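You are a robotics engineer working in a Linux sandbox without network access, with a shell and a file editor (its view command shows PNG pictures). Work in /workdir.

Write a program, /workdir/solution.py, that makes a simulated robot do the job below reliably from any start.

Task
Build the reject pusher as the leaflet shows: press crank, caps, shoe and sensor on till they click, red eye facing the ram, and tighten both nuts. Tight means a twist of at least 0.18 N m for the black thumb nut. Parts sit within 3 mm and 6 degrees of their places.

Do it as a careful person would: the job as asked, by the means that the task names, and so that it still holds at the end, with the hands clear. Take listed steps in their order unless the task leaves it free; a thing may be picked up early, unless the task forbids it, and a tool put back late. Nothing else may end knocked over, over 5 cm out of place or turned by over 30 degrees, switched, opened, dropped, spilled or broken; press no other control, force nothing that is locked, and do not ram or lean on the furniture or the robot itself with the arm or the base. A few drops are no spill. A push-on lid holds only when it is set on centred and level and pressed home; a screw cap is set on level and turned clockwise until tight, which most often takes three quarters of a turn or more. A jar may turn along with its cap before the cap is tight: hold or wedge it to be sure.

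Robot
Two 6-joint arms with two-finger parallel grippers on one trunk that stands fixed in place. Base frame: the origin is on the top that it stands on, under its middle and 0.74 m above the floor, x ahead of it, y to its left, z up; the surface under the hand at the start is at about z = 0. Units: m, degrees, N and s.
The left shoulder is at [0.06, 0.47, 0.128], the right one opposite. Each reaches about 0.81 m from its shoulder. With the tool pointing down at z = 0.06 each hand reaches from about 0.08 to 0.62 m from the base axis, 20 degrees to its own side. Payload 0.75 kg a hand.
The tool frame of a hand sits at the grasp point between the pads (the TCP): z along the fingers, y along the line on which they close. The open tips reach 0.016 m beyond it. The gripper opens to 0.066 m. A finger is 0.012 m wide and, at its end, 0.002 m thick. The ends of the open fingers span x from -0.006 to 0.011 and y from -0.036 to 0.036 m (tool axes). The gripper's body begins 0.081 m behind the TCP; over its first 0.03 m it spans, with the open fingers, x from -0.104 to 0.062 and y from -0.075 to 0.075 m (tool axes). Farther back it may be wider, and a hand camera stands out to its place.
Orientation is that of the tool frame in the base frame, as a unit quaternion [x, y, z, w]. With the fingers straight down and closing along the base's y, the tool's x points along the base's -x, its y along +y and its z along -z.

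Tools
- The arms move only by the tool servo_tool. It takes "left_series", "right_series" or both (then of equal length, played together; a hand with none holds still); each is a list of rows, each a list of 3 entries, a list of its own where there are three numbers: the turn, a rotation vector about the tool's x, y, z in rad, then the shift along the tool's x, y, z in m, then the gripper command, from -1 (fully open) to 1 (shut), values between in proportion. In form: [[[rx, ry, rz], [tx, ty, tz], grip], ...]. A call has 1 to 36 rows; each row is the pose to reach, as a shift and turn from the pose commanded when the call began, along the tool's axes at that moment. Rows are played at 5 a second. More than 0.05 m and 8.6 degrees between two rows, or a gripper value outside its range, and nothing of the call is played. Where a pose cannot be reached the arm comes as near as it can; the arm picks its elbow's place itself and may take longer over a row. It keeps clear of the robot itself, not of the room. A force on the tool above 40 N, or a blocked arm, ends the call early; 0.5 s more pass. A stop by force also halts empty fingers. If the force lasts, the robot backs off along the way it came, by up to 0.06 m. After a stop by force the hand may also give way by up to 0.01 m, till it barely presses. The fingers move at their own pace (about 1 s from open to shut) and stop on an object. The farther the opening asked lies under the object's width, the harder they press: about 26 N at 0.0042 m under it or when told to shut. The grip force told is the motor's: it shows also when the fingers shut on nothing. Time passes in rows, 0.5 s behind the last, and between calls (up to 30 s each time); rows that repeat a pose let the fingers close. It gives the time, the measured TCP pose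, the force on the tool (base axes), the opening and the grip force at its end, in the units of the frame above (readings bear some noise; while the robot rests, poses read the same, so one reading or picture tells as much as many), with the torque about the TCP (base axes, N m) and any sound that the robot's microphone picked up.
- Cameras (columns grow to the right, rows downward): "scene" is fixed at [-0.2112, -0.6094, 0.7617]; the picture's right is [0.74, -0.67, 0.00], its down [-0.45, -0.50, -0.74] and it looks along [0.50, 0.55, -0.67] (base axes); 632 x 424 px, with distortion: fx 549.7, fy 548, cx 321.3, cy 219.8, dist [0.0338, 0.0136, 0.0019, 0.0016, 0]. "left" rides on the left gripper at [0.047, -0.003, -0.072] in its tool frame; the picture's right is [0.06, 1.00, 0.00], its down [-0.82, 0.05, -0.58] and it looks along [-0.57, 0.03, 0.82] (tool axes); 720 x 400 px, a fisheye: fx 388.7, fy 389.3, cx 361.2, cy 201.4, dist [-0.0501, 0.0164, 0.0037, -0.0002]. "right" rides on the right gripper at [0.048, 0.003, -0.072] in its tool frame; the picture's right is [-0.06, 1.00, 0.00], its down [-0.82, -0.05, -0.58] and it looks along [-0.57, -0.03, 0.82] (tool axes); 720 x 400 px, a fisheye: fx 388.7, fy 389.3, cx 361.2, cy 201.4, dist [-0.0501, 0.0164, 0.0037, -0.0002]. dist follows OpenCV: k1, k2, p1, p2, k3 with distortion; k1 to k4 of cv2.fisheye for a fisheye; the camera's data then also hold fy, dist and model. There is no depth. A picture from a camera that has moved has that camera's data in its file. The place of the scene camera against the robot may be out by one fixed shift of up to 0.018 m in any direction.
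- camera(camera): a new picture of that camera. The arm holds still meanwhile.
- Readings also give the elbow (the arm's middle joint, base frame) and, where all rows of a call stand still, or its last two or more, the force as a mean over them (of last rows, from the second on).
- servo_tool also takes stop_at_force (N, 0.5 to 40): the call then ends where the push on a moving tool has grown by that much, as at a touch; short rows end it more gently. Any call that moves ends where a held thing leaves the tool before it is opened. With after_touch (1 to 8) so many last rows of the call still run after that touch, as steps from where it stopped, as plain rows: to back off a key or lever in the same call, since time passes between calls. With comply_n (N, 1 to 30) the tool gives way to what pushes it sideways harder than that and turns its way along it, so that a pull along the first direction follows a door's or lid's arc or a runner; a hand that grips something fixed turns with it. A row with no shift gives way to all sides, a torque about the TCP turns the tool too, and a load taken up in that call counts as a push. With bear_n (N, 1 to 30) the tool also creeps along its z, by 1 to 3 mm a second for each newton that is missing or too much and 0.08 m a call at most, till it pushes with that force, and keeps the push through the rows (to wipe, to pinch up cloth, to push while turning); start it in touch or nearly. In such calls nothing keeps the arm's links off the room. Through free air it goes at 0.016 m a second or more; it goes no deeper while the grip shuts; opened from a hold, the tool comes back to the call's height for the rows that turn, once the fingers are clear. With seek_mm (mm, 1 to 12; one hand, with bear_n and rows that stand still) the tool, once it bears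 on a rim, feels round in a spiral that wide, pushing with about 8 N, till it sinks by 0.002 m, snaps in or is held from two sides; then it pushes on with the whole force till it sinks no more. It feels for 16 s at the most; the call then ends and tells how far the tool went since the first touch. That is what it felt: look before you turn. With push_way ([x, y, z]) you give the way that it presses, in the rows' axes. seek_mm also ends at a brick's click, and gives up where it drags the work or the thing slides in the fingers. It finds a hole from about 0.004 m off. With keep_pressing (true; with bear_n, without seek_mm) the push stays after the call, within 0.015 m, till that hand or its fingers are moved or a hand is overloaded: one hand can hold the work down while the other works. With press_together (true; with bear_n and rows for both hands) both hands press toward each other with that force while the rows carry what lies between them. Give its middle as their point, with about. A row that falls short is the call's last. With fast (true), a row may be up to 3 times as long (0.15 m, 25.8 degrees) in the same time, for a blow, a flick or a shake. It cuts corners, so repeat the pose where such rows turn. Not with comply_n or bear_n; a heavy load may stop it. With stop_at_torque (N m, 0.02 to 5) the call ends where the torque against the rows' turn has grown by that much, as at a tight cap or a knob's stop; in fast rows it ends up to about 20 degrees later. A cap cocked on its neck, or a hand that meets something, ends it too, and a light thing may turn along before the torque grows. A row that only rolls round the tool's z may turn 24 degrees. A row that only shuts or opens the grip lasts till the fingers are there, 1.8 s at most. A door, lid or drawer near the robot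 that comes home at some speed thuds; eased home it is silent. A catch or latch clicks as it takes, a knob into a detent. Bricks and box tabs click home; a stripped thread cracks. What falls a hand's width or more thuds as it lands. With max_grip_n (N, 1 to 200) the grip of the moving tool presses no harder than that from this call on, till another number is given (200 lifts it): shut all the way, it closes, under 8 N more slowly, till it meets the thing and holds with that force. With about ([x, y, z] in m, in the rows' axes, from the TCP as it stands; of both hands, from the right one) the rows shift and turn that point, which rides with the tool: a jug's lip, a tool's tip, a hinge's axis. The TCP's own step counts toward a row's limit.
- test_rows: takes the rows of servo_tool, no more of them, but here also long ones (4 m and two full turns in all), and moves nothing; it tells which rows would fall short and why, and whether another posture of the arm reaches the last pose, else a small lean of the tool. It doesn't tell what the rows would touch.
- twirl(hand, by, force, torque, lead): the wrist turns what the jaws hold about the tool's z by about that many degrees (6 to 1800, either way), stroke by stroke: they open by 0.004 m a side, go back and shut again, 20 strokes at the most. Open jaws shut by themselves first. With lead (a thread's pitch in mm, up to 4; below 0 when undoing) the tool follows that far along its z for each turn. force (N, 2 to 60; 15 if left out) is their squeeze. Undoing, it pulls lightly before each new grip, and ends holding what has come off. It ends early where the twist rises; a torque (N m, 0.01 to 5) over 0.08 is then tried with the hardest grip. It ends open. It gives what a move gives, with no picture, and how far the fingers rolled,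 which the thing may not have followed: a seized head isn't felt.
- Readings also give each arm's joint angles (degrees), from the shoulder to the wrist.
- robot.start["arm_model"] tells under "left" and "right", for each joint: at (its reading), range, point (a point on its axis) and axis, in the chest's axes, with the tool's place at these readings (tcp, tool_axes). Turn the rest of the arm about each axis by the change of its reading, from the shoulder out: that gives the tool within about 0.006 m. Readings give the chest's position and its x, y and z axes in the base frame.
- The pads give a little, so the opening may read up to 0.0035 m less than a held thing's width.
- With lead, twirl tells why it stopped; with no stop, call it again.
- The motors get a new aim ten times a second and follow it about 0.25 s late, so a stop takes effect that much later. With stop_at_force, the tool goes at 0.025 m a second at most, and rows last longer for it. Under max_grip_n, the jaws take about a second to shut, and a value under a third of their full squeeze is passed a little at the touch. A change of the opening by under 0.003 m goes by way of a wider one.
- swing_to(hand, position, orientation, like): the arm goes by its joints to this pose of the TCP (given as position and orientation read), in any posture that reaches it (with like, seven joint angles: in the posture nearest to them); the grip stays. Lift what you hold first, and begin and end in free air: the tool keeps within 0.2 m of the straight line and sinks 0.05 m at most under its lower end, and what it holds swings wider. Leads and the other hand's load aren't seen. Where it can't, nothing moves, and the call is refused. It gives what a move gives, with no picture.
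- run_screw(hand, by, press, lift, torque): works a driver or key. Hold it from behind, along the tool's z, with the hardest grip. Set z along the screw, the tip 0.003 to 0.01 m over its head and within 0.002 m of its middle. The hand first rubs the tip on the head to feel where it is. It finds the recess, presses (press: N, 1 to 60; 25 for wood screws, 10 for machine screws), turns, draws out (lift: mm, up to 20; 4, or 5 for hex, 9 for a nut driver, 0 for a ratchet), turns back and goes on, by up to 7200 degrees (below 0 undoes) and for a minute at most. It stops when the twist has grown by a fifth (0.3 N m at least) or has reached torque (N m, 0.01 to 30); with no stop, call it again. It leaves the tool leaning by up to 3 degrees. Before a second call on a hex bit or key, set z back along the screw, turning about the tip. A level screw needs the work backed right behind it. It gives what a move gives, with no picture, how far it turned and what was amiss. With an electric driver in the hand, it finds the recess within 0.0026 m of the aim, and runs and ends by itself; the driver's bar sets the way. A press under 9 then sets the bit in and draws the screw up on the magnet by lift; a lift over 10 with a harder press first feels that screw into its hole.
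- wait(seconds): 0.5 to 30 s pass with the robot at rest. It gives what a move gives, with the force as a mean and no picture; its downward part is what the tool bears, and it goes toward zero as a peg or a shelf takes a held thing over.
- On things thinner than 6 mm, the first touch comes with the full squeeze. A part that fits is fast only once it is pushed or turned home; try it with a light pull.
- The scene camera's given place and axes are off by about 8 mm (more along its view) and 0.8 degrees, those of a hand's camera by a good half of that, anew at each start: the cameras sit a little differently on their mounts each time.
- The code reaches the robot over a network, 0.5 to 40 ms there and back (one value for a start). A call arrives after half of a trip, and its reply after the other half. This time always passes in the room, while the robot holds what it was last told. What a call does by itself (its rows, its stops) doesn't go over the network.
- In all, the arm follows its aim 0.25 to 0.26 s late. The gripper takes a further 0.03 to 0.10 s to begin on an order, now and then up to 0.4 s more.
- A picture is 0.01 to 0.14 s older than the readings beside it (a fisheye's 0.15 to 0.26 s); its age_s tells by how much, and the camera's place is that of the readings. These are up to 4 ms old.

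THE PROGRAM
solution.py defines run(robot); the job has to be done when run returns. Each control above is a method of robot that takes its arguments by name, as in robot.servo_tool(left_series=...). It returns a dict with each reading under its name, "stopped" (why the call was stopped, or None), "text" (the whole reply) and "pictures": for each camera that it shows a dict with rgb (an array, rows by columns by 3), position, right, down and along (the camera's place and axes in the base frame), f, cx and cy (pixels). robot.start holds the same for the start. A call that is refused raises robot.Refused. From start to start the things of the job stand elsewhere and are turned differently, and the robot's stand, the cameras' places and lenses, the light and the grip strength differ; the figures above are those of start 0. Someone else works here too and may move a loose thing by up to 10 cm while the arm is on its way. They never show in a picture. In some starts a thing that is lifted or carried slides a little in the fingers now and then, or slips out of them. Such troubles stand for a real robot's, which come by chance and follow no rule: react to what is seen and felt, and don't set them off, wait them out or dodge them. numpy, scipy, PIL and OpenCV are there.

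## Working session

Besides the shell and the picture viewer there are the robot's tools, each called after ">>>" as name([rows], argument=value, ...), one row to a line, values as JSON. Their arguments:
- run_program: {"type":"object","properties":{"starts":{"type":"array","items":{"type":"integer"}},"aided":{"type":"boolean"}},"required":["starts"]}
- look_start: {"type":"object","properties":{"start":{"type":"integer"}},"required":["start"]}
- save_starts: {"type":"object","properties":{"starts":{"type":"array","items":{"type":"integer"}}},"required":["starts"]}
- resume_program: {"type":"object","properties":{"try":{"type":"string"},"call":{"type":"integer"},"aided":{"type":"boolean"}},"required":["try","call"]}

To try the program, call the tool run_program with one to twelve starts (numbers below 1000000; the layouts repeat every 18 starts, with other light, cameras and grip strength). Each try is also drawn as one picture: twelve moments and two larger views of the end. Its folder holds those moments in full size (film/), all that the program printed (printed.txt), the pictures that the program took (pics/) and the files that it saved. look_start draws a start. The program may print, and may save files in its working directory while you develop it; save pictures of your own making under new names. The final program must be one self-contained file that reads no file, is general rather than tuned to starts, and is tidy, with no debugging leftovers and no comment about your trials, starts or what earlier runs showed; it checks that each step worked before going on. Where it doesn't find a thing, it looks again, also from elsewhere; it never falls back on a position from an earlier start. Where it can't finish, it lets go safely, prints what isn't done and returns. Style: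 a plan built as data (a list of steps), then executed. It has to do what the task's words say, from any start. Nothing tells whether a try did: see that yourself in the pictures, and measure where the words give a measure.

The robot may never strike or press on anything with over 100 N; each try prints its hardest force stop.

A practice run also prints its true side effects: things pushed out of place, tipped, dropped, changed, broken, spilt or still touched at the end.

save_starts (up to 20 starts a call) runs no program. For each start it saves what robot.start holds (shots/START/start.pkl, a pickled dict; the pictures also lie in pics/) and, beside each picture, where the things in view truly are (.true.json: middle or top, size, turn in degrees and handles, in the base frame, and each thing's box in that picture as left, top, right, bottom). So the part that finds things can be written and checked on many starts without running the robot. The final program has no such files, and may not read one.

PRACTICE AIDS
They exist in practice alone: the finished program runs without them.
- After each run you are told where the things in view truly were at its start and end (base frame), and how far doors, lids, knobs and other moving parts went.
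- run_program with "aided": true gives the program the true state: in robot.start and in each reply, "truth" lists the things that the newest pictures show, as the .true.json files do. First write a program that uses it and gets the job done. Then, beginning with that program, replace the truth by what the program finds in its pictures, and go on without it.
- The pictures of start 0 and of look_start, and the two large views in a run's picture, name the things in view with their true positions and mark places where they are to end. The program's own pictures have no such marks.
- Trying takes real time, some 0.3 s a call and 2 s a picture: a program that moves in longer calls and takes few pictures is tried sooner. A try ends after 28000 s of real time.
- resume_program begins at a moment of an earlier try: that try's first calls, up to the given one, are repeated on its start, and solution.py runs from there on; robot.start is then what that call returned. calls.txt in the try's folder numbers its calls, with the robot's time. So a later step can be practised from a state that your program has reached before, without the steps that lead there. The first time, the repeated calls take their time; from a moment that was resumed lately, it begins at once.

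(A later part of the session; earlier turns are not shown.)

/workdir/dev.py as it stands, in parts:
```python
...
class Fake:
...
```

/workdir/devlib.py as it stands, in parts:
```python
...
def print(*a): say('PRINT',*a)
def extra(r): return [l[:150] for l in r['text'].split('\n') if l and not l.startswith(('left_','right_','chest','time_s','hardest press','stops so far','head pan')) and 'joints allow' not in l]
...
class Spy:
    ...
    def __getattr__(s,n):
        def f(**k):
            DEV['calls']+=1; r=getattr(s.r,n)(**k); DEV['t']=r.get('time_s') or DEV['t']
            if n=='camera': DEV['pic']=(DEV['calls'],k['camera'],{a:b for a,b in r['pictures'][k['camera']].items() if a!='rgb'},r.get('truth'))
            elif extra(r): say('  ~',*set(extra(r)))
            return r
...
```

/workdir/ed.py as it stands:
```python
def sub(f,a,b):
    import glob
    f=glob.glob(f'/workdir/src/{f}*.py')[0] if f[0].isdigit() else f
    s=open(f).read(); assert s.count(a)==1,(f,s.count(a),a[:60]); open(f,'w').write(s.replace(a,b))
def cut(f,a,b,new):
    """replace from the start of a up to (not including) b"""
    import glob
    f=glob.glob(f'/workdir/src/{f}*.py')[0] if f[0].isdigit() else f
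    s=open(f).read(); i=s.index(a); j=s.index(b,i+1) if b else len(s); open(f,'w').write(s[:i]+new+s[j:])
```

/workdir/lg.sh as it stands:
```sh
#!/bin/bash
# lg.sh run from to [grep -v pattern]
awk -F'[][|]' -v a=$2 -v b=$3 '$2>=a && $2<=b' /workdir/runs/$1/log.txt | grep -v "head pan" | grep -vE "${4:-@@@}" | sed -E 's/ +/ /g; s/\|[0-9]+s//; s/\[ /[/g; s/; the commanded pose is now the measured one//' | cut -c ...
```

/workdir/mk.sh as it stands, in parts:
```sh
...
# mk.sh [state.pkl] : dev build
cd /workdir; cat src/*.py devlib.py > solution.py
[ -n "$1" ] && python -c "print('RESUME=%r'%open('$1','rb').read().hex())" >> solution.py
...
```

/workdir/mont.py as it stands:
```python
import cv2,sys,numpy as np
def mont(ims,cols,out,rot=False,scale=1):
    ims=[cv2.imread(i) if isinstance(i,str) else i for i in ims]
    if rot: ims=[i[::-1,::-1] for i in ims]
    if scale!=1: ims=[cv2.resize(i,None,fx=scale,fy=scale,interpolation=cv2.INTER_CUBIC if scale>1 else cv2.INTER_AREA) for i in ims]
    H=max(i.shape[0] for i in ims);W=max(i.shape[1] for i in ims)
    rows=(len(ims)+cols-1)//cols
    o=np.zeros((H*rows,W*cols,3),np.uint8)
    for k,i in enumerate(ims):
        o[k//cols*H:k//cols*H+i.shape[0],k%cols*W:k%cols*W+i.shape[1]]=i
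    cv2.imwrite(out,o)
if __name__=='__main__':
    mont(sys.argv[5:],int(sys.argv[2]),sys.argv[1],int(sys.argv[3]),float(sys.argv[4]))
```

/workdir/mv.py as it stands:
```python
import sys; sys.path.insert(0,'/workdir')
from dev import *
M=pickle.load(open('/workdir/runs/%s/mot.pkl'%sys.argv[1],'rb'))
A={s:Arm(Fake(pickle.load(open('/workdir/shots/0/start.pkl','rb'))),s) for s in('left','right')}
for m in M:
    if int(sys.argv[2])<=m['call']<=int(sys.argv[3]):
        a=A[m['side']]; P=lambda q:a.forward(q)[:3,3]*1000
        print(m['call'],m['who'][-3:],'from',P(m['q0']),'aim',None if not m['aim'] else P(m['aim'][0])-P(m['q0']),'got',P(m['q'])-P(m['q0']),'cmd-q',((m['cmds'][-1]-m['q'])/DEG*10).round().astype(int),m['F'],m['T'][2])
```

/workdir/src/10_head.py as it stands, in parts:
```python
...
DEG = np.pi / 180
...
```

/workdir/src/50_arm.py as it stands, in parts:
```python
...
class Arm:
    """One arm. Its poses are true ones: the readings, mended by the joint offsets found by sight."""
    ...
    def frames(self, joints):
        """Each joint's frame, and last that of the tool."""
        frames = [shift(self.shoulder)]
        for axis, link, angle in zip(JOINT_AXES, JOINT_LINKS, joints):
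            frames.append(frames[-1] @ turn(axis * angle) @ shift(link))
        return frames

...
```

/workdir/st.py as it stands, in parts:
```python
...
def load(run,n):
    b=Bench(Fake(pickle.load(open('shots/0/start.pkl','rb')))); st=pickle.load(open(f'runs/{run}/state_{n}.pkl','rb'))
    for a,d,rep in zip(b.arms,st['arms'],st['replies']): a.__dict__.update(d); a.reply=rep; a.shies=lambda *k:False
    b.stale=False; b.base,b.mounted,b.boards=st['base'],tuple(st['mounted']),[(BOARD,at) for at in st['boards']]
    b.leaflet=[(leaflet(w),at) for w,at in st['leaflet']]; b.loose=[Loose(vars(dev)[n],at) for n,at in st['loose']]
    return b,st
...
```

View /workdir/v/a.png

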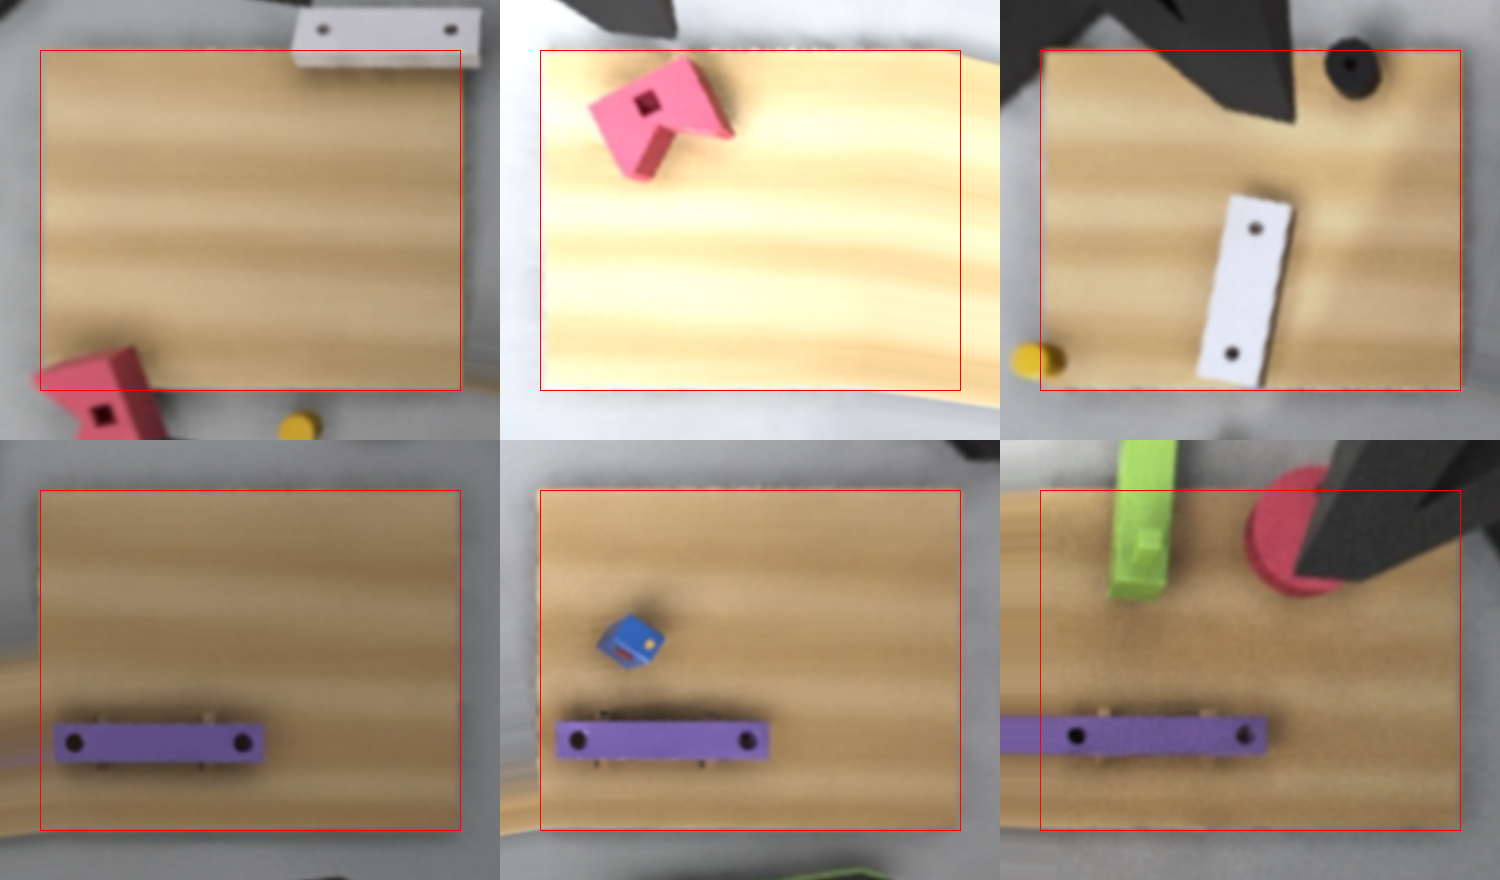

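```bash
cd /workdir && ./lg.sh 025_start36 598 745 refit | head -50; echo; ./lg.sh 025_start45 890 915 | head -30; grep -h "~" runs/025_start36/log.txt runs/025_start45/log.txt | grep -i reach | cut -c1-250
```

```text
[598|p133] SEAT crank cap score 0.52 n188 [-0.6 0.9 -0.1 -0.2 -0.4 0.4] clicked True
[598|p133] STEP ram cap cpu 105 rss 220 08:06:26
[605|p136] identify CAP 0.79 marks 0.50 tilt 3 yaw 175 [179.1 -310.8 13.3] foot 6.4 3
[606|p136] ~ every row is in reach
[607|p136] ~ right hand would fall short: row 1, 2 (row 1: joint 6 at its end (1 is at the shoulder); short by 0.051 m and 57.0 degrees; another posture of the arm
[608|p136] ~ right hand would fall short: row 1, 2 (row 1: joint 6 at its end (1 is at the shoulder); short by 0.044 m and 41.0 degrees; another posture of the arm
[609|p136] ~ right hand would fall short: row 1, 2 (row 1: joint 6 at its end (1 is at the shoulder); short by 0.056 m and 72.0 degrees; another posture of the arm
[610|p136] ~ every row is in reach
[611|p136] ~ every row is in reach
[612|p136] ~ every row is in reach
[613|p136] ~ every row is in reach
[614|p136] ~ right hand would fall short: row 1, 2 (row 1: joint 6 at its end (1 is at the shoulder); short by 0.066 m and 139.0 degrees; another posture of the ar
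[615|p136] ~ every row is in reach
[616|p136] ~ every row is in reach
[617|p136] ~ right hand would fall short: row 1, 2 (row 1: joint 6 at its end (1 is at the shoulder); short by 0.067 m and 151.0 degrees; another posture of the ar
[618|p136] ~ every row is in reach
[619|p136] ~ right hand would fall short: row 1, 2 (row 1: joint 6 at its end (1 is at the shoulder); short by 0.066 m and 135.0 degrees; another posture of the ar
[620|p136] ~ every row is in reach
[621|p136] ~ every row is in reach
[622|p136] ~ right hand would fall short: row 1, 2 (row 1: joint 6 at its end (1 is at the shoulder); short by 0.06 m and 86.0 degrees; another posture of the arm 
[623|p136] ~ right hand would fall short: row 1, 2 (row 1: joint 6 at its end (1 is at the shoulder); short by 0.066 m and 125.0 degrees; another posture of the ar
[624|p136] ~ every row is in reach
[625|p136] ~ every row is in reach
[626|p136] ~ every row is in reach
[627|p136] ~ right hand would fall short: row 1, 2 (row 1: joint 6 at its end (1 is at the shoulder); short by 0.036 m and 27.0 degrees; another posture of the arm
[628|p136] ~ right hand would fall short: row 1, 2 (row 1: joint 6 at its end (1 is at the shoulder); short by 0.063 m and 102.0 degrees; another posture of the ar
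[629|p136] ~ right hand would fall short: row 1, 2 (row 1: joint 6 at its end (1 is at the shoulder); short by 0.066 m and 110.0 degrees; another posture of the ar
[630|p136] ~ every row is in reach
[631|p136] ~ every row is in reach
[632|p136] ~ right hand would fall short: row 1, 2 (row 1: joint 6 at its end (1 is at the shoulder); short by 0.066 m and 95.0 degrees; another posture of the arm
[633|p136] ~ every row is in reach
[634|p136] ~ every row is in reach
[635|p136] ~ every row is in reach
[636|p136] ~ right hand would fall short: row 1, 2 (row 1: joint 6 at its end (1 is at the shoulder); short by 0.051 m and 57.0 degrees; another posture of the arm
[637|p136] ~ right hand would fall short: row 1, 2 (row 1: joint 6 at its end (1 is at the shoulder); short by 0.044 m and 41.0 degrees; another posture of the arm
[638|p136] ~ right hand would fall short: row 1, 2 (row 1: joint 6 at its end (1 is at the shoulder); short by 0.056 m and 72.0 degrees; another posture of the arm
[639|p136] ~ every row is in reach
[640|p136] ~ right hand would fall short: row 1, 2 (row 1: joint 6 at its end (1 is at the shoulder); short by 0.059 m and 81.0 degrees; another posture of the arm
[641|p136] ~ right hand would fall short: row 1, 2 (row 1: joint 6 at its end (1 is at the shoulder); short by 0.066 m and 139.0 degrees; another posture of the ar
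[642|p136] ~ every row is in reach
[643|p136] ~ every row is in reach
[644|p136] ~ every row is in reach
[645|p136] ~ every row is in reach
[646|p136] ~ every row is in reach
[647|p136] ~ every row is in reach
[648|p136] ~ right hand would fall short: row 1, 2 (row 1: joint 6 at its end (1 is at the shoulder); short by 0.06 m and 86.0 degrees; another posture of the arm 
[649|p136] ~ right hand would fall short: row 1, 2 (row 1: joint 6 at its end (1 is at the shoulder); short by 0.066 m and 125.0 degrees; another posture of the ar
[650|p136] ~ every row is in reach
[651|p136] ~ right hand would fall short: row 1, 2 (row 1: joint 6 at its end (1 is at the shoulder); short by 0.065 m and 96.0 degrees; another posture of the arm
[652|p136] ~ every row is in reach

[890|p149] refit BASE 0.66 n995 [0.1 0.1 -0.1 -0.2 0. -0.4]
[890|p149] refit BASE 0.69 n937 [-0.2 -0.3 0.2 0.3 0.2 0.3]
[890|p149] SEAT link score 0.76 n545 [-0.4 0.1 -0.2 -0.2 -0.6 0.2] clicked False
[890|p149] STEP crank cap cpu 125 rss 221 08:09:14
[898|p152] identify CAP 0.67 marks 0.84 tilt 96 yaw -47 [259.8 -347.6 10. ] foot 0.3 3
[898|p152] pick right w18 open38 lean75 cost0.0 q [9.1 -7.1 147.3 34.5 45.2 91.6] -> [133. 174.1 3.1] [98.1 62.5 42.8 -57.9 68.9 94.3]
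[901|p153] refit CAP 0.70 n74 [0.1 0. -0. -0.2 0.7 -0.5]
[904|p154] refit CAP 0.68 n74 [-0.5 -0.1 0.1 -0. -0.1 -0.2]
[909|p155] refit CAP 0.65 n86 [0.8 -1.4 -0. 1.2 0.3 -0.3]
[909|p155] held [0.2 1.5 -0.8 0.4 -0.1 0.1] gap 0.0165 32.6
[910|p155] ~ the right forearm leant on something, up to 5 N right hand out of reach, approached as far as the arm can: row 32 (row 32: the arm would meet the robot's bod
[910|p155] PRINT crank cap: the right arm fell short
[910|p155] free_hands
[911|p155] ~ the right forearm leant on something, up to 5 N
[912|p155] ~ the right forearm leant on something, up to 4 N
[606|1104s|p136]   ~ every row is in reach
[610|1104s|p136]   ~ every row is in reach
[611|1104s|p136]   ~ every row is in reach
[612|1104s|p136]   ~ every row is in reach
[613|1104s|p136]   ~ every row is in reach
[615|1104s|p136]   ~ every row is in reach
[616|1104s|p136]   ~ every row is in reach
[618|1104s|p136]   ~ every row is in reach
[620|1104s|p136]   ~ every row is in reach
[621|1104s|p136]   ~ every row is in reach
[624|1104s|p136]   ~ every row is in reach
[625|1104s|p136]   ~ every row is in reach
[626|1104s|p136]   ~ every row is in reach
[630|1104s|p136]   ~ every row is in reach
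[631|1104s|p136]   ~ every row is in reach
[633|1104s|p136]   ~ every row is in reach
[634|1104s|p136]   ~ every row is in reach
[635|1104s|p136]   ~ every row is in reach
[639|1104s|p136]   ~ every row is in reach
[642|1104s|p136]   ~ every row is in reach
[643|1104s|p136]   ~ every row is in reach
[644|1104s|p136]   ~ every row is in reach
[645|1104s|p136]   ~ every row is in reach
[646|1104s|p136]   ~ every row is in reach
[647|1104s|p136]   ~ every row is in reach
[650|1104s|p136]   ~ every row is in reach
[652|1104s|p136]   ~ every row is in reach
[653|1104s|p136]   ~ every row is in reach
[657|1104s|p136]   ~ every row is in reach
[659|1104s|p136]   ~ every row is in reach
[661|1104s|p136]   ~ every row is in reach
[662|1104s|p136]   ~ every row is in reach
[663|1104s|p136]   ~ every row is in reach
[666|1104s|p136]   ~ every row is in reach
[667|1104s|p136]   ~ every row is in reach
[668|1104s|p136]   ~ every row is in reach
[671|1104s|p136]   ~ every row is in reach
[673|1104s|p136]   ~ every row is in reach
[678|1104s|p136]   ~ every row is in reach
[679|1104s|p136]   ~ every row is in reach
[680|1104s|p136]   ~ every row is in reach
[681|1104s|p136]   ~ every row is in reach
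[683|1104s|p136]   ~ every row is in reach
[687|1104s|p136]   ~ every row is in reach
[688|1104s|p136]   ~ every row is in reach
[689|1104s|p136]   ~ every row is in reach
[692|1104s|p136]   ~ every row is in reach
[693|1104s|p136]   ~ every row is in reach
[695|1104s|p136]   ~ every row is in reach
[696|1104s|p136]   ~ every row is in reach
[699|1104s|p136]   ~ every row is in reach
[701|1104s|p136]   ~ every row is in reach
[702|1104s|p136]   ~ every row is in reach
[736|1168s|p141]   ~ right hand out of reach, approached as far as the arm can: row 1 (row 1: the arm can't take that pose from this posture; short by 0.0 m and 3.0 degree
[78|190s|p34]   ~ every row is in reach
[79|190s|p34]   ~ every row is in reach
[80|190s|p34]   ~ every row is in reach
[81|190s|p34]   ~ every row is in reach
[82|190s|p34]   ~ left hand would fall short: row 2 (row 2: the arm would meet the robot's body; short by 0.032 m and 0.0 degrees; no clear posture reaches the last pos
[83|190s|p34]   ~ left hand would fall short: row 2 (row 2: the arm would meet the robot's body; short by 0.032 m and 0.0 degrees; no clear posture reaches the last pos
[84|190s|p34]   ~ left hand would fall short: row 2 (row 2: the arm would meet the robot's body; short by 0.032 m and 0.0 degrees; no clear posture reaches the last pos
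[85|190s|p34]   ~ left hand would fall short: row 2 (row 2: the arm would meet the robot's body; short by 0.032 m and 0.0 degrees; no clear posture reaches the last pos
[86|190s|p34]   ~ left hand would fall short: row 2 (row 2: the arm would meet the robot's body; short by 0.032 m and 0.0 degrees; no clear posture reaches the last pos
[87|190s|p34]   ~ left hand would fall short: row 2 (row 2: the arm would meet the robot's body; short by 0.032 m and 0.0 degrees; no clear posture reaches the last pos
[88|190s|p34]   ~ left hand would fall short: row 2 (row 2: the arm would meet the robot's body; short by 0.032 m and 0.0 degrees; no clear posture reaches the last pos
[89|190s|p34]   ~ left hand would fall short: row 2 (row 2: the arm would meet the robot's body; short by 0.032 m and 0.0 degrees; no clear posture reaches the last pos
[254|469s|p68]   ~ every row is in reach
[257|469s|p68]   ~ every row is in reach
[258|469s|p68]   ~ every row is in reach
[261|469s|p68]   ~ every row is in reach
[263|469s|p68]   ~ every row is in reach
[265|469s|p68]   ~ every row is in reach
[266|469s|p68]   ~ every row is in reach
[268|469s|p68]   ~ every row is in reach
[270|469s|p68]   ~ every row is in reach
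[271|469s|p68]   ~ every row is in reach
[272|469s|p68]   ~ every row is in reach
[274|469s|p68]   ~ every row is in reach
[275|469s|p68]   ~ every row is in reach
[277|469s|p68]   ~ every row is in reach
[279|469s|p68]   ~ every row is in reach
[336|572s|p80]   ~ every row is in reach
[337|572s|p80]   ~ every row is in reach
[341|572s|p80]   ~ every row is in reach
[342|572s|p80]   ~ every row is in reach
[343|572s|p80]   ~ every row is in reach
[344|572s|p80]   ~ every row is in reach
[347|572s|p80]   ~ right hand would fall short: row 1, 2 (row 1: joint 6 at its end (1 is at the shoulder); short by 0.017 m and 43.0 degrees; no clear posture reaches t
[349|572s|p80]   ~ every row is in reach
[351|572s|p80]   ~ every row is in reach
[353|572s|p80]   ~ every row is in reach
[355|572s|p80]   ~ right hand would fall short: row 1, 2 (row 1: joint 6 at its end (1 is at the shoulder); short by 0.018 m and 45.0 degrees; no clear posture reaches t
[357|572s|p80]   ~ every row is in reach
[555|916s|p113]   ~ every row is in reach
[556|916s|p113]   ~ every row is in reach
[557|916s|p113]   ~ every row is in reach
[558|916s|p113]   ~ every row is in reach
[559|916s|p113]   ~ every row is in reach
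[560|916s|p113]   ~ every row is in reach
[561|916s|p113]   ~ every row is in reach
[563|916s|p113]   ~ every row is in reach
[565|916s|p113]   ~ every row is in reach
[567|916s|p113]   ~ every row is in reach
[569|916s|p113]   ~ every row is in reach
[570|916s|p113]   ~ right hand would fall short: row 1, 2 (row 1: joint 6 at its end (1 is at the shoulder); short by 0.048 m and 70.0 degrees; no clear posture reaches t
[571|916s|p113]   ~ right hand would fall short: row 2 (row 2: the arm would meet the robot's body; short by 0.025 m and 0.0 degrees; no clear posture reaches the last po
[572|916s|p113]   ~ right hand would fall short: row 2 (row 2: the arm would meet the robot's body; short by 0.025 m and 0.0 degrees; no clear posture reaches the last po
[573|916s|p113]   ~ right hand would fall short: row 2 (row 2: the arm would meet the robot's body; short by 0.025 m and 0.0 degrees; no clear posture reaches the last po
[574|916s|p113]   ~ right hand would fall short: row 2 (row 2: the arm would meet the robot's body; short by 0.025 m and 0.0 degrees; no clear posture reaches the last po
[575|916s|p113]   ~ every row is in reach
[576|916s|p113]   ~ right hand would fall short: row 1, 2 (row 1: joint 6 at its end (1 is at the shoulder); short by 0.052 m and 85.0 degrees; no clear posture reaches t
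[579|916s|p113]   ~ every row is in reach
[580|916s|p113]   ~ every row is in reach
[581|916s|p113]   ~ every row is in reach
[582|916s|p113]   ~ every row is in reach
[583|916s|p113]   ~ every row is in reach
[584|916s|p113]   ~ every row is in reach
[585|916s|p113]   ~ every row is in reach
[587|916s|p113]   ~ every row is in reach
[588|916s|p113]   ~ every row is in reach
[589|916s|p113]   ~ every row is in reach
[590|916s|p113]   ~ every row is in reach
[592|916s|p113]   ~ every row is in reach
[593|916s|p113]   ~ every row is in reach
[595|916s|p113]   ~ every row is in reach
[597|916s|p113]   ~ every row is in reach
[598|916s|p113]   ~ every row is in reach
[600|916s|p113]   ~ every row is in reach
[603|916s|p113]   ~ every row is in reach
[604|916s|p113]   ~ every row is in reach
[605|916s|p113]   ~ right hand would fall short: row 1, 2 (row 1: joint 6 at its end (1 is at the shoulder); short by 0.048 m and 70.0 degrees; no clear posture reaches t
[606|916s|p113]   ~ right hand would fall short: row 1, 2 (row 1: joint 6 at its end (1 is at the shoulder); short by 0.049 m and 76.0 degrees; no clear posture reaches t
[607|916s|p113]   ~ every row is in reach
[608|916s|p113]   ~ right hand would fall short: row 2 (row 2: the arm would meet the robot's body; short by 0.024 m and 0.0 degrees; no clear posture reaches the last po
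[609|916s|p113]   ~ right hand would fall short: row 2 (row 2: the arm would meet the robot's body; short by 0.024 m and 0.0 degrees; no clear posture reaches the last po
[610|916s|p113]   ~ right hand would fall short: row 2 (row 2: the arm would meet the robot's body; short by 0.024 m and 0.0 degrees; no clear posture reaches the last po
[611|916s|p113]   ~ right hand would fall short: row 2 (row 2: the arm would meet the robot's body; short by 0.024 m and 0.0 degrees; no clear posture reaches the last po
[612|916s|p113]   ~ right hand would fall short: row 2 (row 2: the arm would meet the robot's body; short by 0.003 m and 0.0 degrees; no clear posture reaches the last po
[613|916s|p113]   ~ right hand would fall short: row 2 (row 2: the arm would meet the robot's body; short by 0.003 m and 0.0 degrees; no clear posture reaches the last po
[614|916s|p113]   ~ right hand would fall short: row 2 (row 2: the arm would meet the robot's body; short by 0.003 m and 0.0 degrees; no clear posture reaches the last po
[615|916s|p113]   ~ right hand would fall short: row 2 (row 2: the arm would meet the robot's body; short by 0.003 m and 0.0 degrees; no clear posture reaches the last po
[616|916s|p113]   ~ right hand would fall short: row 2 (row 2: the arm would meet the robot's body; short by 0.04 m and 0.0 degrees; no clear posture reaches the last pos
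[617|916s|p113]   ~ right hand would fall short: row 2 (row 2: the arm would meet the robot's body; short by 0.04 m and 0.0 degrees; no clear posture reaches the last pos
[618|916s|p113]   ~ right hand would fall short: row 2 (row 2: the arm would meet the robot's body; short by 0.04 m and 0.0 degrees; no clear posture reaches the last pos
[619|916s|p113]   ~ right hand would fall short: row 2 (row 2: the arm would meet the robot's body; short by 0.04 m and 0.0 degrees; no clear posture reaches the last pos
[621|916s|p113]   ~ right hand would fall short: row 1, 2 (row 1: joint 6 at its end (1 is at the shoulder); short by 0.052 m and 85.0 degrees; no clear posture reaches t
[623|916s|p113]   ~ right hand would fall short: row 1, 2 (row 1: joint 6 at its end (1 is at the shoulder); short by 0.053 m and 90.0 degrees; no clear posture reaches t
[624|916s|p113]   ~ every row is in reach
[625|916s|p113]   ~ every row is in reach
[626|916s|p113]   ~ every row is in reach
[627|916s|p113]   ~ every row is in reach
[628|916s|p113]   ~ every row is in reach
[629|916s|p113]   ~ every row is in reach
[631|916s|p113]   ~ every row is in reach
[633|916s|p113]   ~ every row is in reach
[634|916s|p113]   ~ every row is in reach
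[635|916s|p113]   ~ every row is in reach
[636|916s|p113]   ~ every row is in reach
[640|916s|p113]   ~ every row is in reach
[642|916s|p113]   ~ every row is in reach
[643|916s|p113]   ~ right hand would fall short: row 1, 2 (row 1: joint 6 at its end (1 is at the shoulder); short by 0.048 m and 76.0 degrees; no clear posture reaches t
[645|916s|p113]   ~ right hand would fall short: row 2 (row 2: the arm would meet the robot's body; short by 0.038 m and 0.0 degrees; no clear posture reaches the last po
[646|916s|p113]   ~ right hand would fall short: row 2 (row 2: the arm would meet the robot's body; short by 0.038 m and 0.0 degrees; no clear posture reaches the last po
[647|916s|p113]   ~ right hand would fall short: row 2 (row 2: the arm would meet the robot's body; short by 0.038 m and 0.0 degrees; no clear posture reaches the last po
[648|916s|p113]   ~ right hand would fall short: row 2 (row 2: the arm would meet the robot's body; short by 0.038 m and 0.0 degrees; no clear posture reaches the last po
[649|916s|p113]   ~ every row is in reach
[650|916s|p113]   ~ right hand would fall short: row 1, 2 (row 1: joint 6 at its end (1 is at the shoulder); short by 0.052 m and 84.0 degrees; no clear posture reaches t
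[651|916s|p113]   ~ every row is in reach
[653|916s|p113]   ~ right hand would fall short: row 2 (row 2: the arm would meet the robot's body; short by 0.037 m and 0.0 degrees; no clear posture reaches the last po
[654|916s|p113]   ~ right hand would fall short: row 2 (row 2: the arm would meet the robot's body; short by 0.037 m and 0.0 degrees; no clear posture reaches the last po
[655|916s|p113]   ~ right hand would fall short: row 2 (row 2: the arm would meet the robot's body; short by 0.037 m and 0.0 degrees; no clear posture reaches the last po
[656|916s|p113]   ~ right hand would fall short: row 2 (row 2: the arm would meet the robot's body; short by 0.037 m and 0.0 degrees; no clear posture reaches the last po
[658|916s|p113]   ~ right hand would fall short: row 1, 2 (row 1: joint 6 at its end (1 is at the shoulder); short by 0.052 m and 90.0 degrees; no clear posture reaches t
[659|916s|p113]   ~ every row is in reach
[660|916s|p113]   ~ every row is in reach
[662|916s|p113]   ~ every row is in reach
[663|916s|p113]   ~ every row is in reach
[665|916s|p113]   ~ every row is in reach
[668|916s|p113]   ~ right hand would fall short: row 2 (row 2: the arm would meet the robot's body; short by 0.036 m and 0.0 degrees; no clear posture reaches the last po
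[669|916s|p113]   ~ right hand would fall short: row 2 (row 2: the arm would meet the robot's body; short by 0.036 m and 0.0 degrees; no clear posture reaches the last po
[670|916s|p113]   ~ right hand would fall short: row 2 (row 2: the arm would meet the robot's body; short by 0.036 m and 0.0 degrees; no clear posture reaches the last po
[671|916s|p113]   ~ right hand would fall short: row 2 (row 2: the arm would meet the robot's body; short by 0.036 m and 0.0 degrees; no clear posture reaches the last po
[672|916s|p113]   ~ right hand would fall short: row 1, 2 (row 1: joint 6 at its end (1 is at the shoulder); short by 0.051 m and 84.0 degrees; no clear posture reaches t
[673|916s|p113]   ~ every row is in reach
[677|916s|p113]   ~ right hand would fall short: row 1, 2 (row 1: joint 6 at its end (1 is at the shoulder); short by 0.047 m and 74.0 degrees; no clear posture reaches t
[681|916s|p113]   ~ right hand would fall short: row 1, 2 (row 1: joint 6 at its end (1 is at the shoulder); short by 0.046 m and 74.0 degrees; no clear posture reaches t
[683|916s|p113]   ~ every row is in reach
[684|916s|p113]   ~ right hand would fall short: row 1, 2 (row 1: joint 6 at its end (1 is at the shoulder); short by 0.042 m and 63.0 degrees; no clear posture reaches t
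[687|916s|p113]   ~ right hand would fall short: row 1, 2 (row 1: joint 6 at its end (1 is at the shoulder); short by 0.043 m and 65.0 degrees; no clear posture reaches t
[910|1315s|p155]   ~ the right forearm leant on something, up to 5 N right hand out of reach, approached as far as the arm can: row 32 (row 32: the arm would meet the robot's body; short by 0.008 m and 1.0 degrees)
```

```bash
cd /workdir && ./lg.sh 025_start45 70 209 | head -80
```

```text
[70|p31] cal [1.2 -0.4 0. -2.6 -1.1 0.8] [0.3 0. -0.1 -0.8 -2.1 -3.3] [33.9 242.7 33.3]
[70|p31] stock SENSOR[183 393 22] CRANK[441 300 15] RAM[139 300 23] BRIDGE[179 -339 12] NUT[232 -416 5] NUT[444 -305 8] LINK[309 266 19] CAP[307 -391 3] CAP[259 -348 10] 
[70|p31] STEP sensor cpu 47 rss 221 07:53:21
[77|p34] identify SENSOR 0.91 marks 0.93 tilt 1 yaw -113 [183.8 390.7 25.2] foot 9.1 3
[78|p34] ~ every row is in reach
[79|p34] ~ every row is in reach
[80|p34] ~ every row is in reach
[81|p34] ~ every row is in reach
[82|p34] ~ left hand would fall short: row 2 (row 2: the arm would meet the robot's body; short by 0.032 m and 0.0 degrees; no clear posture reaches the last pos
[83|p34] ~ left hand would fall short: row 2 (row 2: the arm would meet the robot's body; short by 0.032 m and 0.0 degrees; no clear posture reaches the last pos
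[84|p34] ~ left hand would fall short: row 2 (row 2: the arm would meet the robot's body; short by 0.032 m and 0.0 degrees; no clear posture reaches the last pos
[85|p34] ~ left hand would fall short: row 2 (row 2: the arm would meet the robot's body; short by 0.032 m and 0.0 degrees; no clear posture reaches the last pos
[86|p34] ~ left hand would fall short: row 2 (row 2: the arm would meet the robot's body; short by 0.032 m and 0.0 degrees; no clear posture reaches the last pos
[87|p34] ~ left hand would fall short: row 2 (row 2: the arm would meet the robot's body; short by 0.032 m and 0.0 degrees; no clear posture reaches the last pos
[88|p34] ~ left hand would fall short: row 2 (row 2: the arm would meet the robot's body; short by 0.032 m and 0.0 degrees; no clear posture reaches the last pos
[89|p34] ~ left hand would fall short: row 2 (row 2: the arm would meet the robot's body; short by 0.032 m and 0.0 degrees; no clear posture reaches the last pos
[89|p34] shied 8 left 4
[89|p34] pick left w20 open40 lean30 cost0.2 q [-29.1 -2.5 138.8 -2.5 73.3 -4.7] -> seat [-75.7 8.8 121.5 25.2 23.2 139.5]
[91|p35] refit SENSOR 0.57 n152 [0. 0. 0.1 -0.2 -0.8 -0. ]
[94|p36] refit SENSOR 0.58 n132 [0. -0. 0.3 -0.3 -0.2 -0. ]
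[98|p37] refit SENSOR 0.72 n40 [-0.1 -0. -0. -0.1 0.4 -0. ]
[98|p37] held [-0. -0. 0. 0.3 0.1 -0.4] gap 0.0187 33.1
[101|p38] refit SENSOR 0.77 n105 [-8.4 0.1 0.4 -0. -5. -0.6]
[101|p38] refit BASE 0.73 n590 [0. -0.2 0.2 0.5 0.3 0.2]
[104|p39] refit SENSOR 0.88 n105 [-0.1 0. -0.1 0. -0.1 -0.1]
[104|p39] refit BASE 0.69 n422 [0.1 0.1 0. 0. -0.4 0.1]
[106|p39] lower from [-0.2 0. 13.2]
[109|p39] lowered; left [0.4 -0.9 10.2] F [1.0, 1.8, 5.6]
[113|p40] refit SENSOR 0.88 n105 [0. 0. -0. 0. -0. -0.1]
[113|p40] refit BASE 0.70 n420 [0.1 0. -0. 0. 0.2 -0.1]
[115|p40] lower from [-0.6 -0.1 13.3]
[118|p40] lowered; left [0.9 -0.8 10.3] F [1.3, 0.3, 5.8]
[122|p41] refit SENSOR 0.88 n105 [0.1 0. -0. -0. 0. -0. ]
[122|p41] refit BASE 0.70 n422 [-0.2 0.1 -0.1 -0.2 0. 0.2]
[124|p41] lower from [-0.6 -0. 13.3]
[127|p41] lowered; left [0.8 -1.6 9.6] F [-1.6, 9.6, 0.9]
[130|p42] refit SENSOR 0.87 n105 [0. 0. -0. 0. 0. -0.1]
[130|p42] refit BASE 0.70 n422 [0.1 -0. 0.1 0.3 0.1 -0.2]
[134|p42] lower from [-0.2 0.1 13.2]
[137|p42] lowered; left [1.4 -0.8 10.4] F [2.5, -2.3, 7.6]
[140|p43] refit SENSOR 0.89 n105 [-0.1 -0. -0.1 -0. -0. -0.1]
[140|p43] refit BASE 0.69 n423 [0.1 -0.1 0.1 0.1 0.2 0.3]
[141|p43] lower from [0. 0.5 12.9]
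[144|p43] lowered; left [0.6 -1.6 10.4] F [0.2, 0.1, 7.3]
[147|p44] refit SENSOR 0.89 n105 [0. 0. 0. -0. 0. -0.1]
[147|p44] refit BASE 0.68 n422 [-0.1 0.1 -0.1 -0.2 -0.3 -0.2]
[150|p44] lower from [0.2 -0.3 12.8]
[155|p44] lowered; left [1.1 -1.3 5.4] F [3.3, -4.9, 5.2]
[156|p44] push 12 z 52.3 [0.3, -1.9, 10.5]
[157|p44] push 18 z 52.2 [-0.9, -2.0, 20.7]
[158|p44] push 18 z 52.2 [0.1, -2.9, 23.9]
[159|p44] push 24 z 52.1 [0.8, -6.5, 30.4]
[159|p44] PRINT sensor: it did not click
[159|p44] free_hands
[168|p44] lower from [0.3 -0.1 11. ]
[172|p44] lowered; left [0.3 -0.1 7.3] F [11.0, -2.6, 15.1]
[181|p47] identify SENSOR 1.00 marks 0.95 tilt 1 yaw -101 [439.1 399.5 17.7] foot 1.6 3
[181|p47] pick left w14 open34 lean0 cost0.0 q [-11.4 15. 108.8 0.7 56. 88.9] -> seat [-70.4 22. 94. -0. 64.1 -104.5]
[183|p48] refit SENSOR 0.67 n146 [0. 0. -0.4 0.2 0.2 -0. ]
[186|p49] refit SENSOR 0.67 n146 [0. -0. -0.3 0.2 0.4 -0. ]
[190|p50] refit SENSOR 0.77 n95 [0.1 0.2 -0.2 -0.2 0.3 0.5]
[190|p50] held [-0.1 0.1 0.2 -0.6 0.3 -0.8] gap 0.013 33.1
[192|p51] refit SENSOR 0.86 n95 [0.1 0.2 -0. -0.1 -0.1 -0. ]
[192|p51] refit BASE 0.77 n371 [-0.1 -0.1 -0.1 -0.6 -0.2 0. ]
[194|p52] refit SENSOR 0.79 n94 [-0.1 0. 0.1 -0. 0. -0.1]
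[194|p52] refit BASE 0.80 n306 [0. -0.1 0. 0.7 0.4 -0.2]
[196|p53] refit SENSOR 0.78 n95 [-0. 0.1 0. 0. -0. -0. ]
[196|p53] refit BASE 0.81 n306 [0.1 0. -0.2 -0.2 -0. -0. ]
[198|p53] lower from [-0.3 0.4 12.7]
[202|p53] ~ heard: snap
[202|p53] lowered; left [0.4 0.3 1.1] F [1.8, -3.7, 12.1]
[209|p55] refit BASE 0.75 n722 [-0. 0. 0.2 0.5 -0.4 -0.8]
[209|p55] refit BASE 0.70 n800 [-0. -0.2 0.1 -0.2 0.6 1.2]
[209|p55] SEAT sensor score 0.85 n269 [0.3 -0.1 -1. 0.3 0.3 0.3] clicked True
[209|p55] STEP crank cpu 58 rss 221 07:56:17
```

```bash
cd /workdir && python - <<'E'
from ed import *
sub('devlib.py',"elif extra(r): say","elif n!='test_rows' and extra(r): say")
sub('lg.sh','grep -v "head pan"','grep -vE "head pan|every row is|would fall short"')
E
cat > t.py <<'E'
from dev import *
A={s:Arm(Fake(pickle.load(open('/workdir/shots/0/start.pkl','rb'))),s) for s in('left','right')}
out=[]
for d in sorted(glob.glob('runs/02[2345]*')):
    try: M=pickle.load(open(d+'/mot.pkl','rb'))
    except Exception: continue
    L=[]
    for m in M:
        a=A[m['side']]
        for q in [m['q0'],*m['cmds'][::2]]:
            w=(a.frames(q)[3][:3,3]-a.shoulder)[:2]; s=np.clip(-a.shoulder[:2]@w/(w@w),0,1)
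            L.append((norm(a.shoulder[:2]+s*w),m['call'],m['side'],s,q/DEG,m['who'][0]))
    x=min(L,key=lambda x:x[0]); out.append((x[0],d[5:],*x[1:]))
for o in sorted(out,key=lambda x:x[0])[:14]: print(f'{o[0]*1000:.0f}',*o[1:4],f'{o[4]:.2f}',o[5].round(),o[6])
E
python t.py; ./lg.sh 025_start36 703 740; python mv.py 025_start36 728 737 | cut -c1-200; grep -h "out of reach" runs/025_start36/log.txt | cut -c1-300
```

```text
7 025_start45 911 right 0.82 [ 98.  56.  43. -56.  77.  89.] attempt
60 023_start15 363 left 0.85 [-90.  45.  46.  36. 102. -84.] shoot
73 024_start12 754 right 0.86 [88. 43. 55. -1. 82.  0.] set_down
78 022_start0 695 right 0.84 [ 88.  45.  39. -27.  93. 144.] shoot
81 023_start6 300 right 0.88 [ 87.  38.  55. -16.  96. 129.] shoot
91 024_start8 312 right 0.87 [ 86.  39.  55.  -8.  99. 162.] shoot
92 025_start44 184 right 0.87 [ 86.  40.  54.  -8.  99. 162.] shoot
95 025_start42 403 right 0.85 [ 86.  42.  49. -14. 101. 141.] shoot
98 024_start16 54 right 0.86 [ 85.  40.  47.  -8. 104. 144.] shoot
99 025_start47 56 right 0.89 [ 85.  36.  57. -29.  90. 105.] shoot
99 025_start51 272 right 0.88 [ 85.  37.  57.  -7. 100. 160.] shoot
101 025_start52 54 right 0.86 [ 85.  40.  47.  -8. 105. 144.] shoot
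103 024_start13 200 left 0.84 [ -85.   44.   44.    5.  104. -162.] shoot
103 024_start14 204 right 1.00 [ 85.  21.  93.  -2.  64. 109.] settle
[703|p136] pick right w18 open38 lean0 cost0.0 q [49.8 -13.3 147.1 3.5 47.5 37.2] -> seat [67.6 40.6 57.3 0.5 82.3 -144. ]
[706|p137] refit CAP 0.64 n91 [0. -0. 0. -0.5 -0.2 0. ]
[709|p138] refit CAP 0.69 n91 [0. 0. 0. 0.1 0.1 -0. ]
[714|p139] refit CAP 0.65 n46 [0. 0. -0. -0.1 0.1 0. ]
[714|p139] held [0. -0.2 0. -0.4 -0.1 -0.5] gap 0.0167 32.6
[717|p140] refit CAP 0.50 n46 [-0. -0. 0. -0.1 -0. -0. ]
[717|p140] refit BASE 0.60 n720 [0.3 0.1 0.2 -0.3 0.4 0.5]
[722|p141] refit CAP 0.41 n46 [0. -0. 0. -0. -0.1 -0. ]
[722|p141] refit BASE 0.61 n658 [0.1 0.1 -0. -0.3 0.1 0.1]
[727|p141] lower from [0.4 -0.5 13.7]
[734|p141] lowered; left [0.1 0.5 1.8] F [-0.5, 2.1, 7.8]
[735|p141] ~ heard: snap
[735|p141] push 12 z 75.1 [4.4, 11.7, 19.9]
[736|p141] ~ right hand out of reach, approached as far as the arm can: row 1 (row 1: the arm can't take that pose from this posture; short by 0.0 m and 3.0 degree
[736|p141] PRINT ram cap: the right arm fell short
[736|p141] free_hands
[738|p141] ~ heard: pop
728 ['glide', 'follow', 'safe'] from [263.9  30.3  88.1] aim [-0.45  0.46 -3.  ] got [-0.6  0.7 -1.9] cmd-q [ 1 -3  0  0 -1  2] [1.9, 4.9, 6.3] 0.02
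729 ['glide', 'follow', 'safe'] from [263.3  31.   86.2] aim [ 0.15 -0.24 -3.  ] got [-0.  -0.1 -2.3] cmd-q [ 2 -3 -1 -2  0  2] [2.7, 5.2, 5.5] 0.03
730 ['glide', 'follow', 'safe'] from [263.3  30.9  83.9] aim [ 0.15 -0.14 -3.  ] got [ 0.2  0.4 -2.9] cmd-q [ 1 -5  2 -2 -2  2] [3.2, 6.1, 5.5] -0.03
731 ['glide', 'follow', 'safe'] from [263.5  31.3  81. ] aim [-0.05 -0.53 -3.  ] got [-0.5 -0.5 -3.5] cmd-q [ 0 -4 -1  0  0  0] [2.3, 6.0, 5.1] -0.01
732 ['glide', 'follow', 'safe'] from [263.   30.8  77.5] aim [ 0.44 -0.03 -3.01] got [ 0.3  0.5 -1.2] cmd-q [-2 -4  3  2 -3  0] [2.7, 8.6, 8.8] -0.05
733 ['glide', 'follow', 'safe'] from [263.3  31.3  76.3] aim [ 0.14 -0.53 -1.95] got [0.1 0.  0. ] cmd-q [-2 -4  3 -1 -4  0] [-1.4, -3.9, 4.7] -0.02
734 ['glide', 'follow', 'safe'] from [263.4  31.3  76.3] aim [ 0.04 -0.53 -1.95] got [ 0.1  0.  -0.1] cmd-q [-1 -4  3 -1 -4  2] [-0.5, 2.1, 7.8] -0.02
735 ['press_on', 'push', 'safe'] from [263.5  31.3  76.2] aim None got [ 0.1 -0.2 -1.1] cmd-q [ 0 10  5  1  0  1] [4.4, 11.7, 19.9] 0.0
737 ['free_hands', 'set_fingers', 'safe'] from [263.6  31.3  75.4] aim None got [ 0.1 -0.   0.1] cmd-q [ 0 11  4  1  2  0] [-2.4, -5.5, -0.1] 0.0
[736|1168s|p141]   ~ right hand out of reach, approached as far as the arm can: row 1 (row 1: the arm can't take that pose from this posture; short by 0.0 m and 3.0 degree
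```

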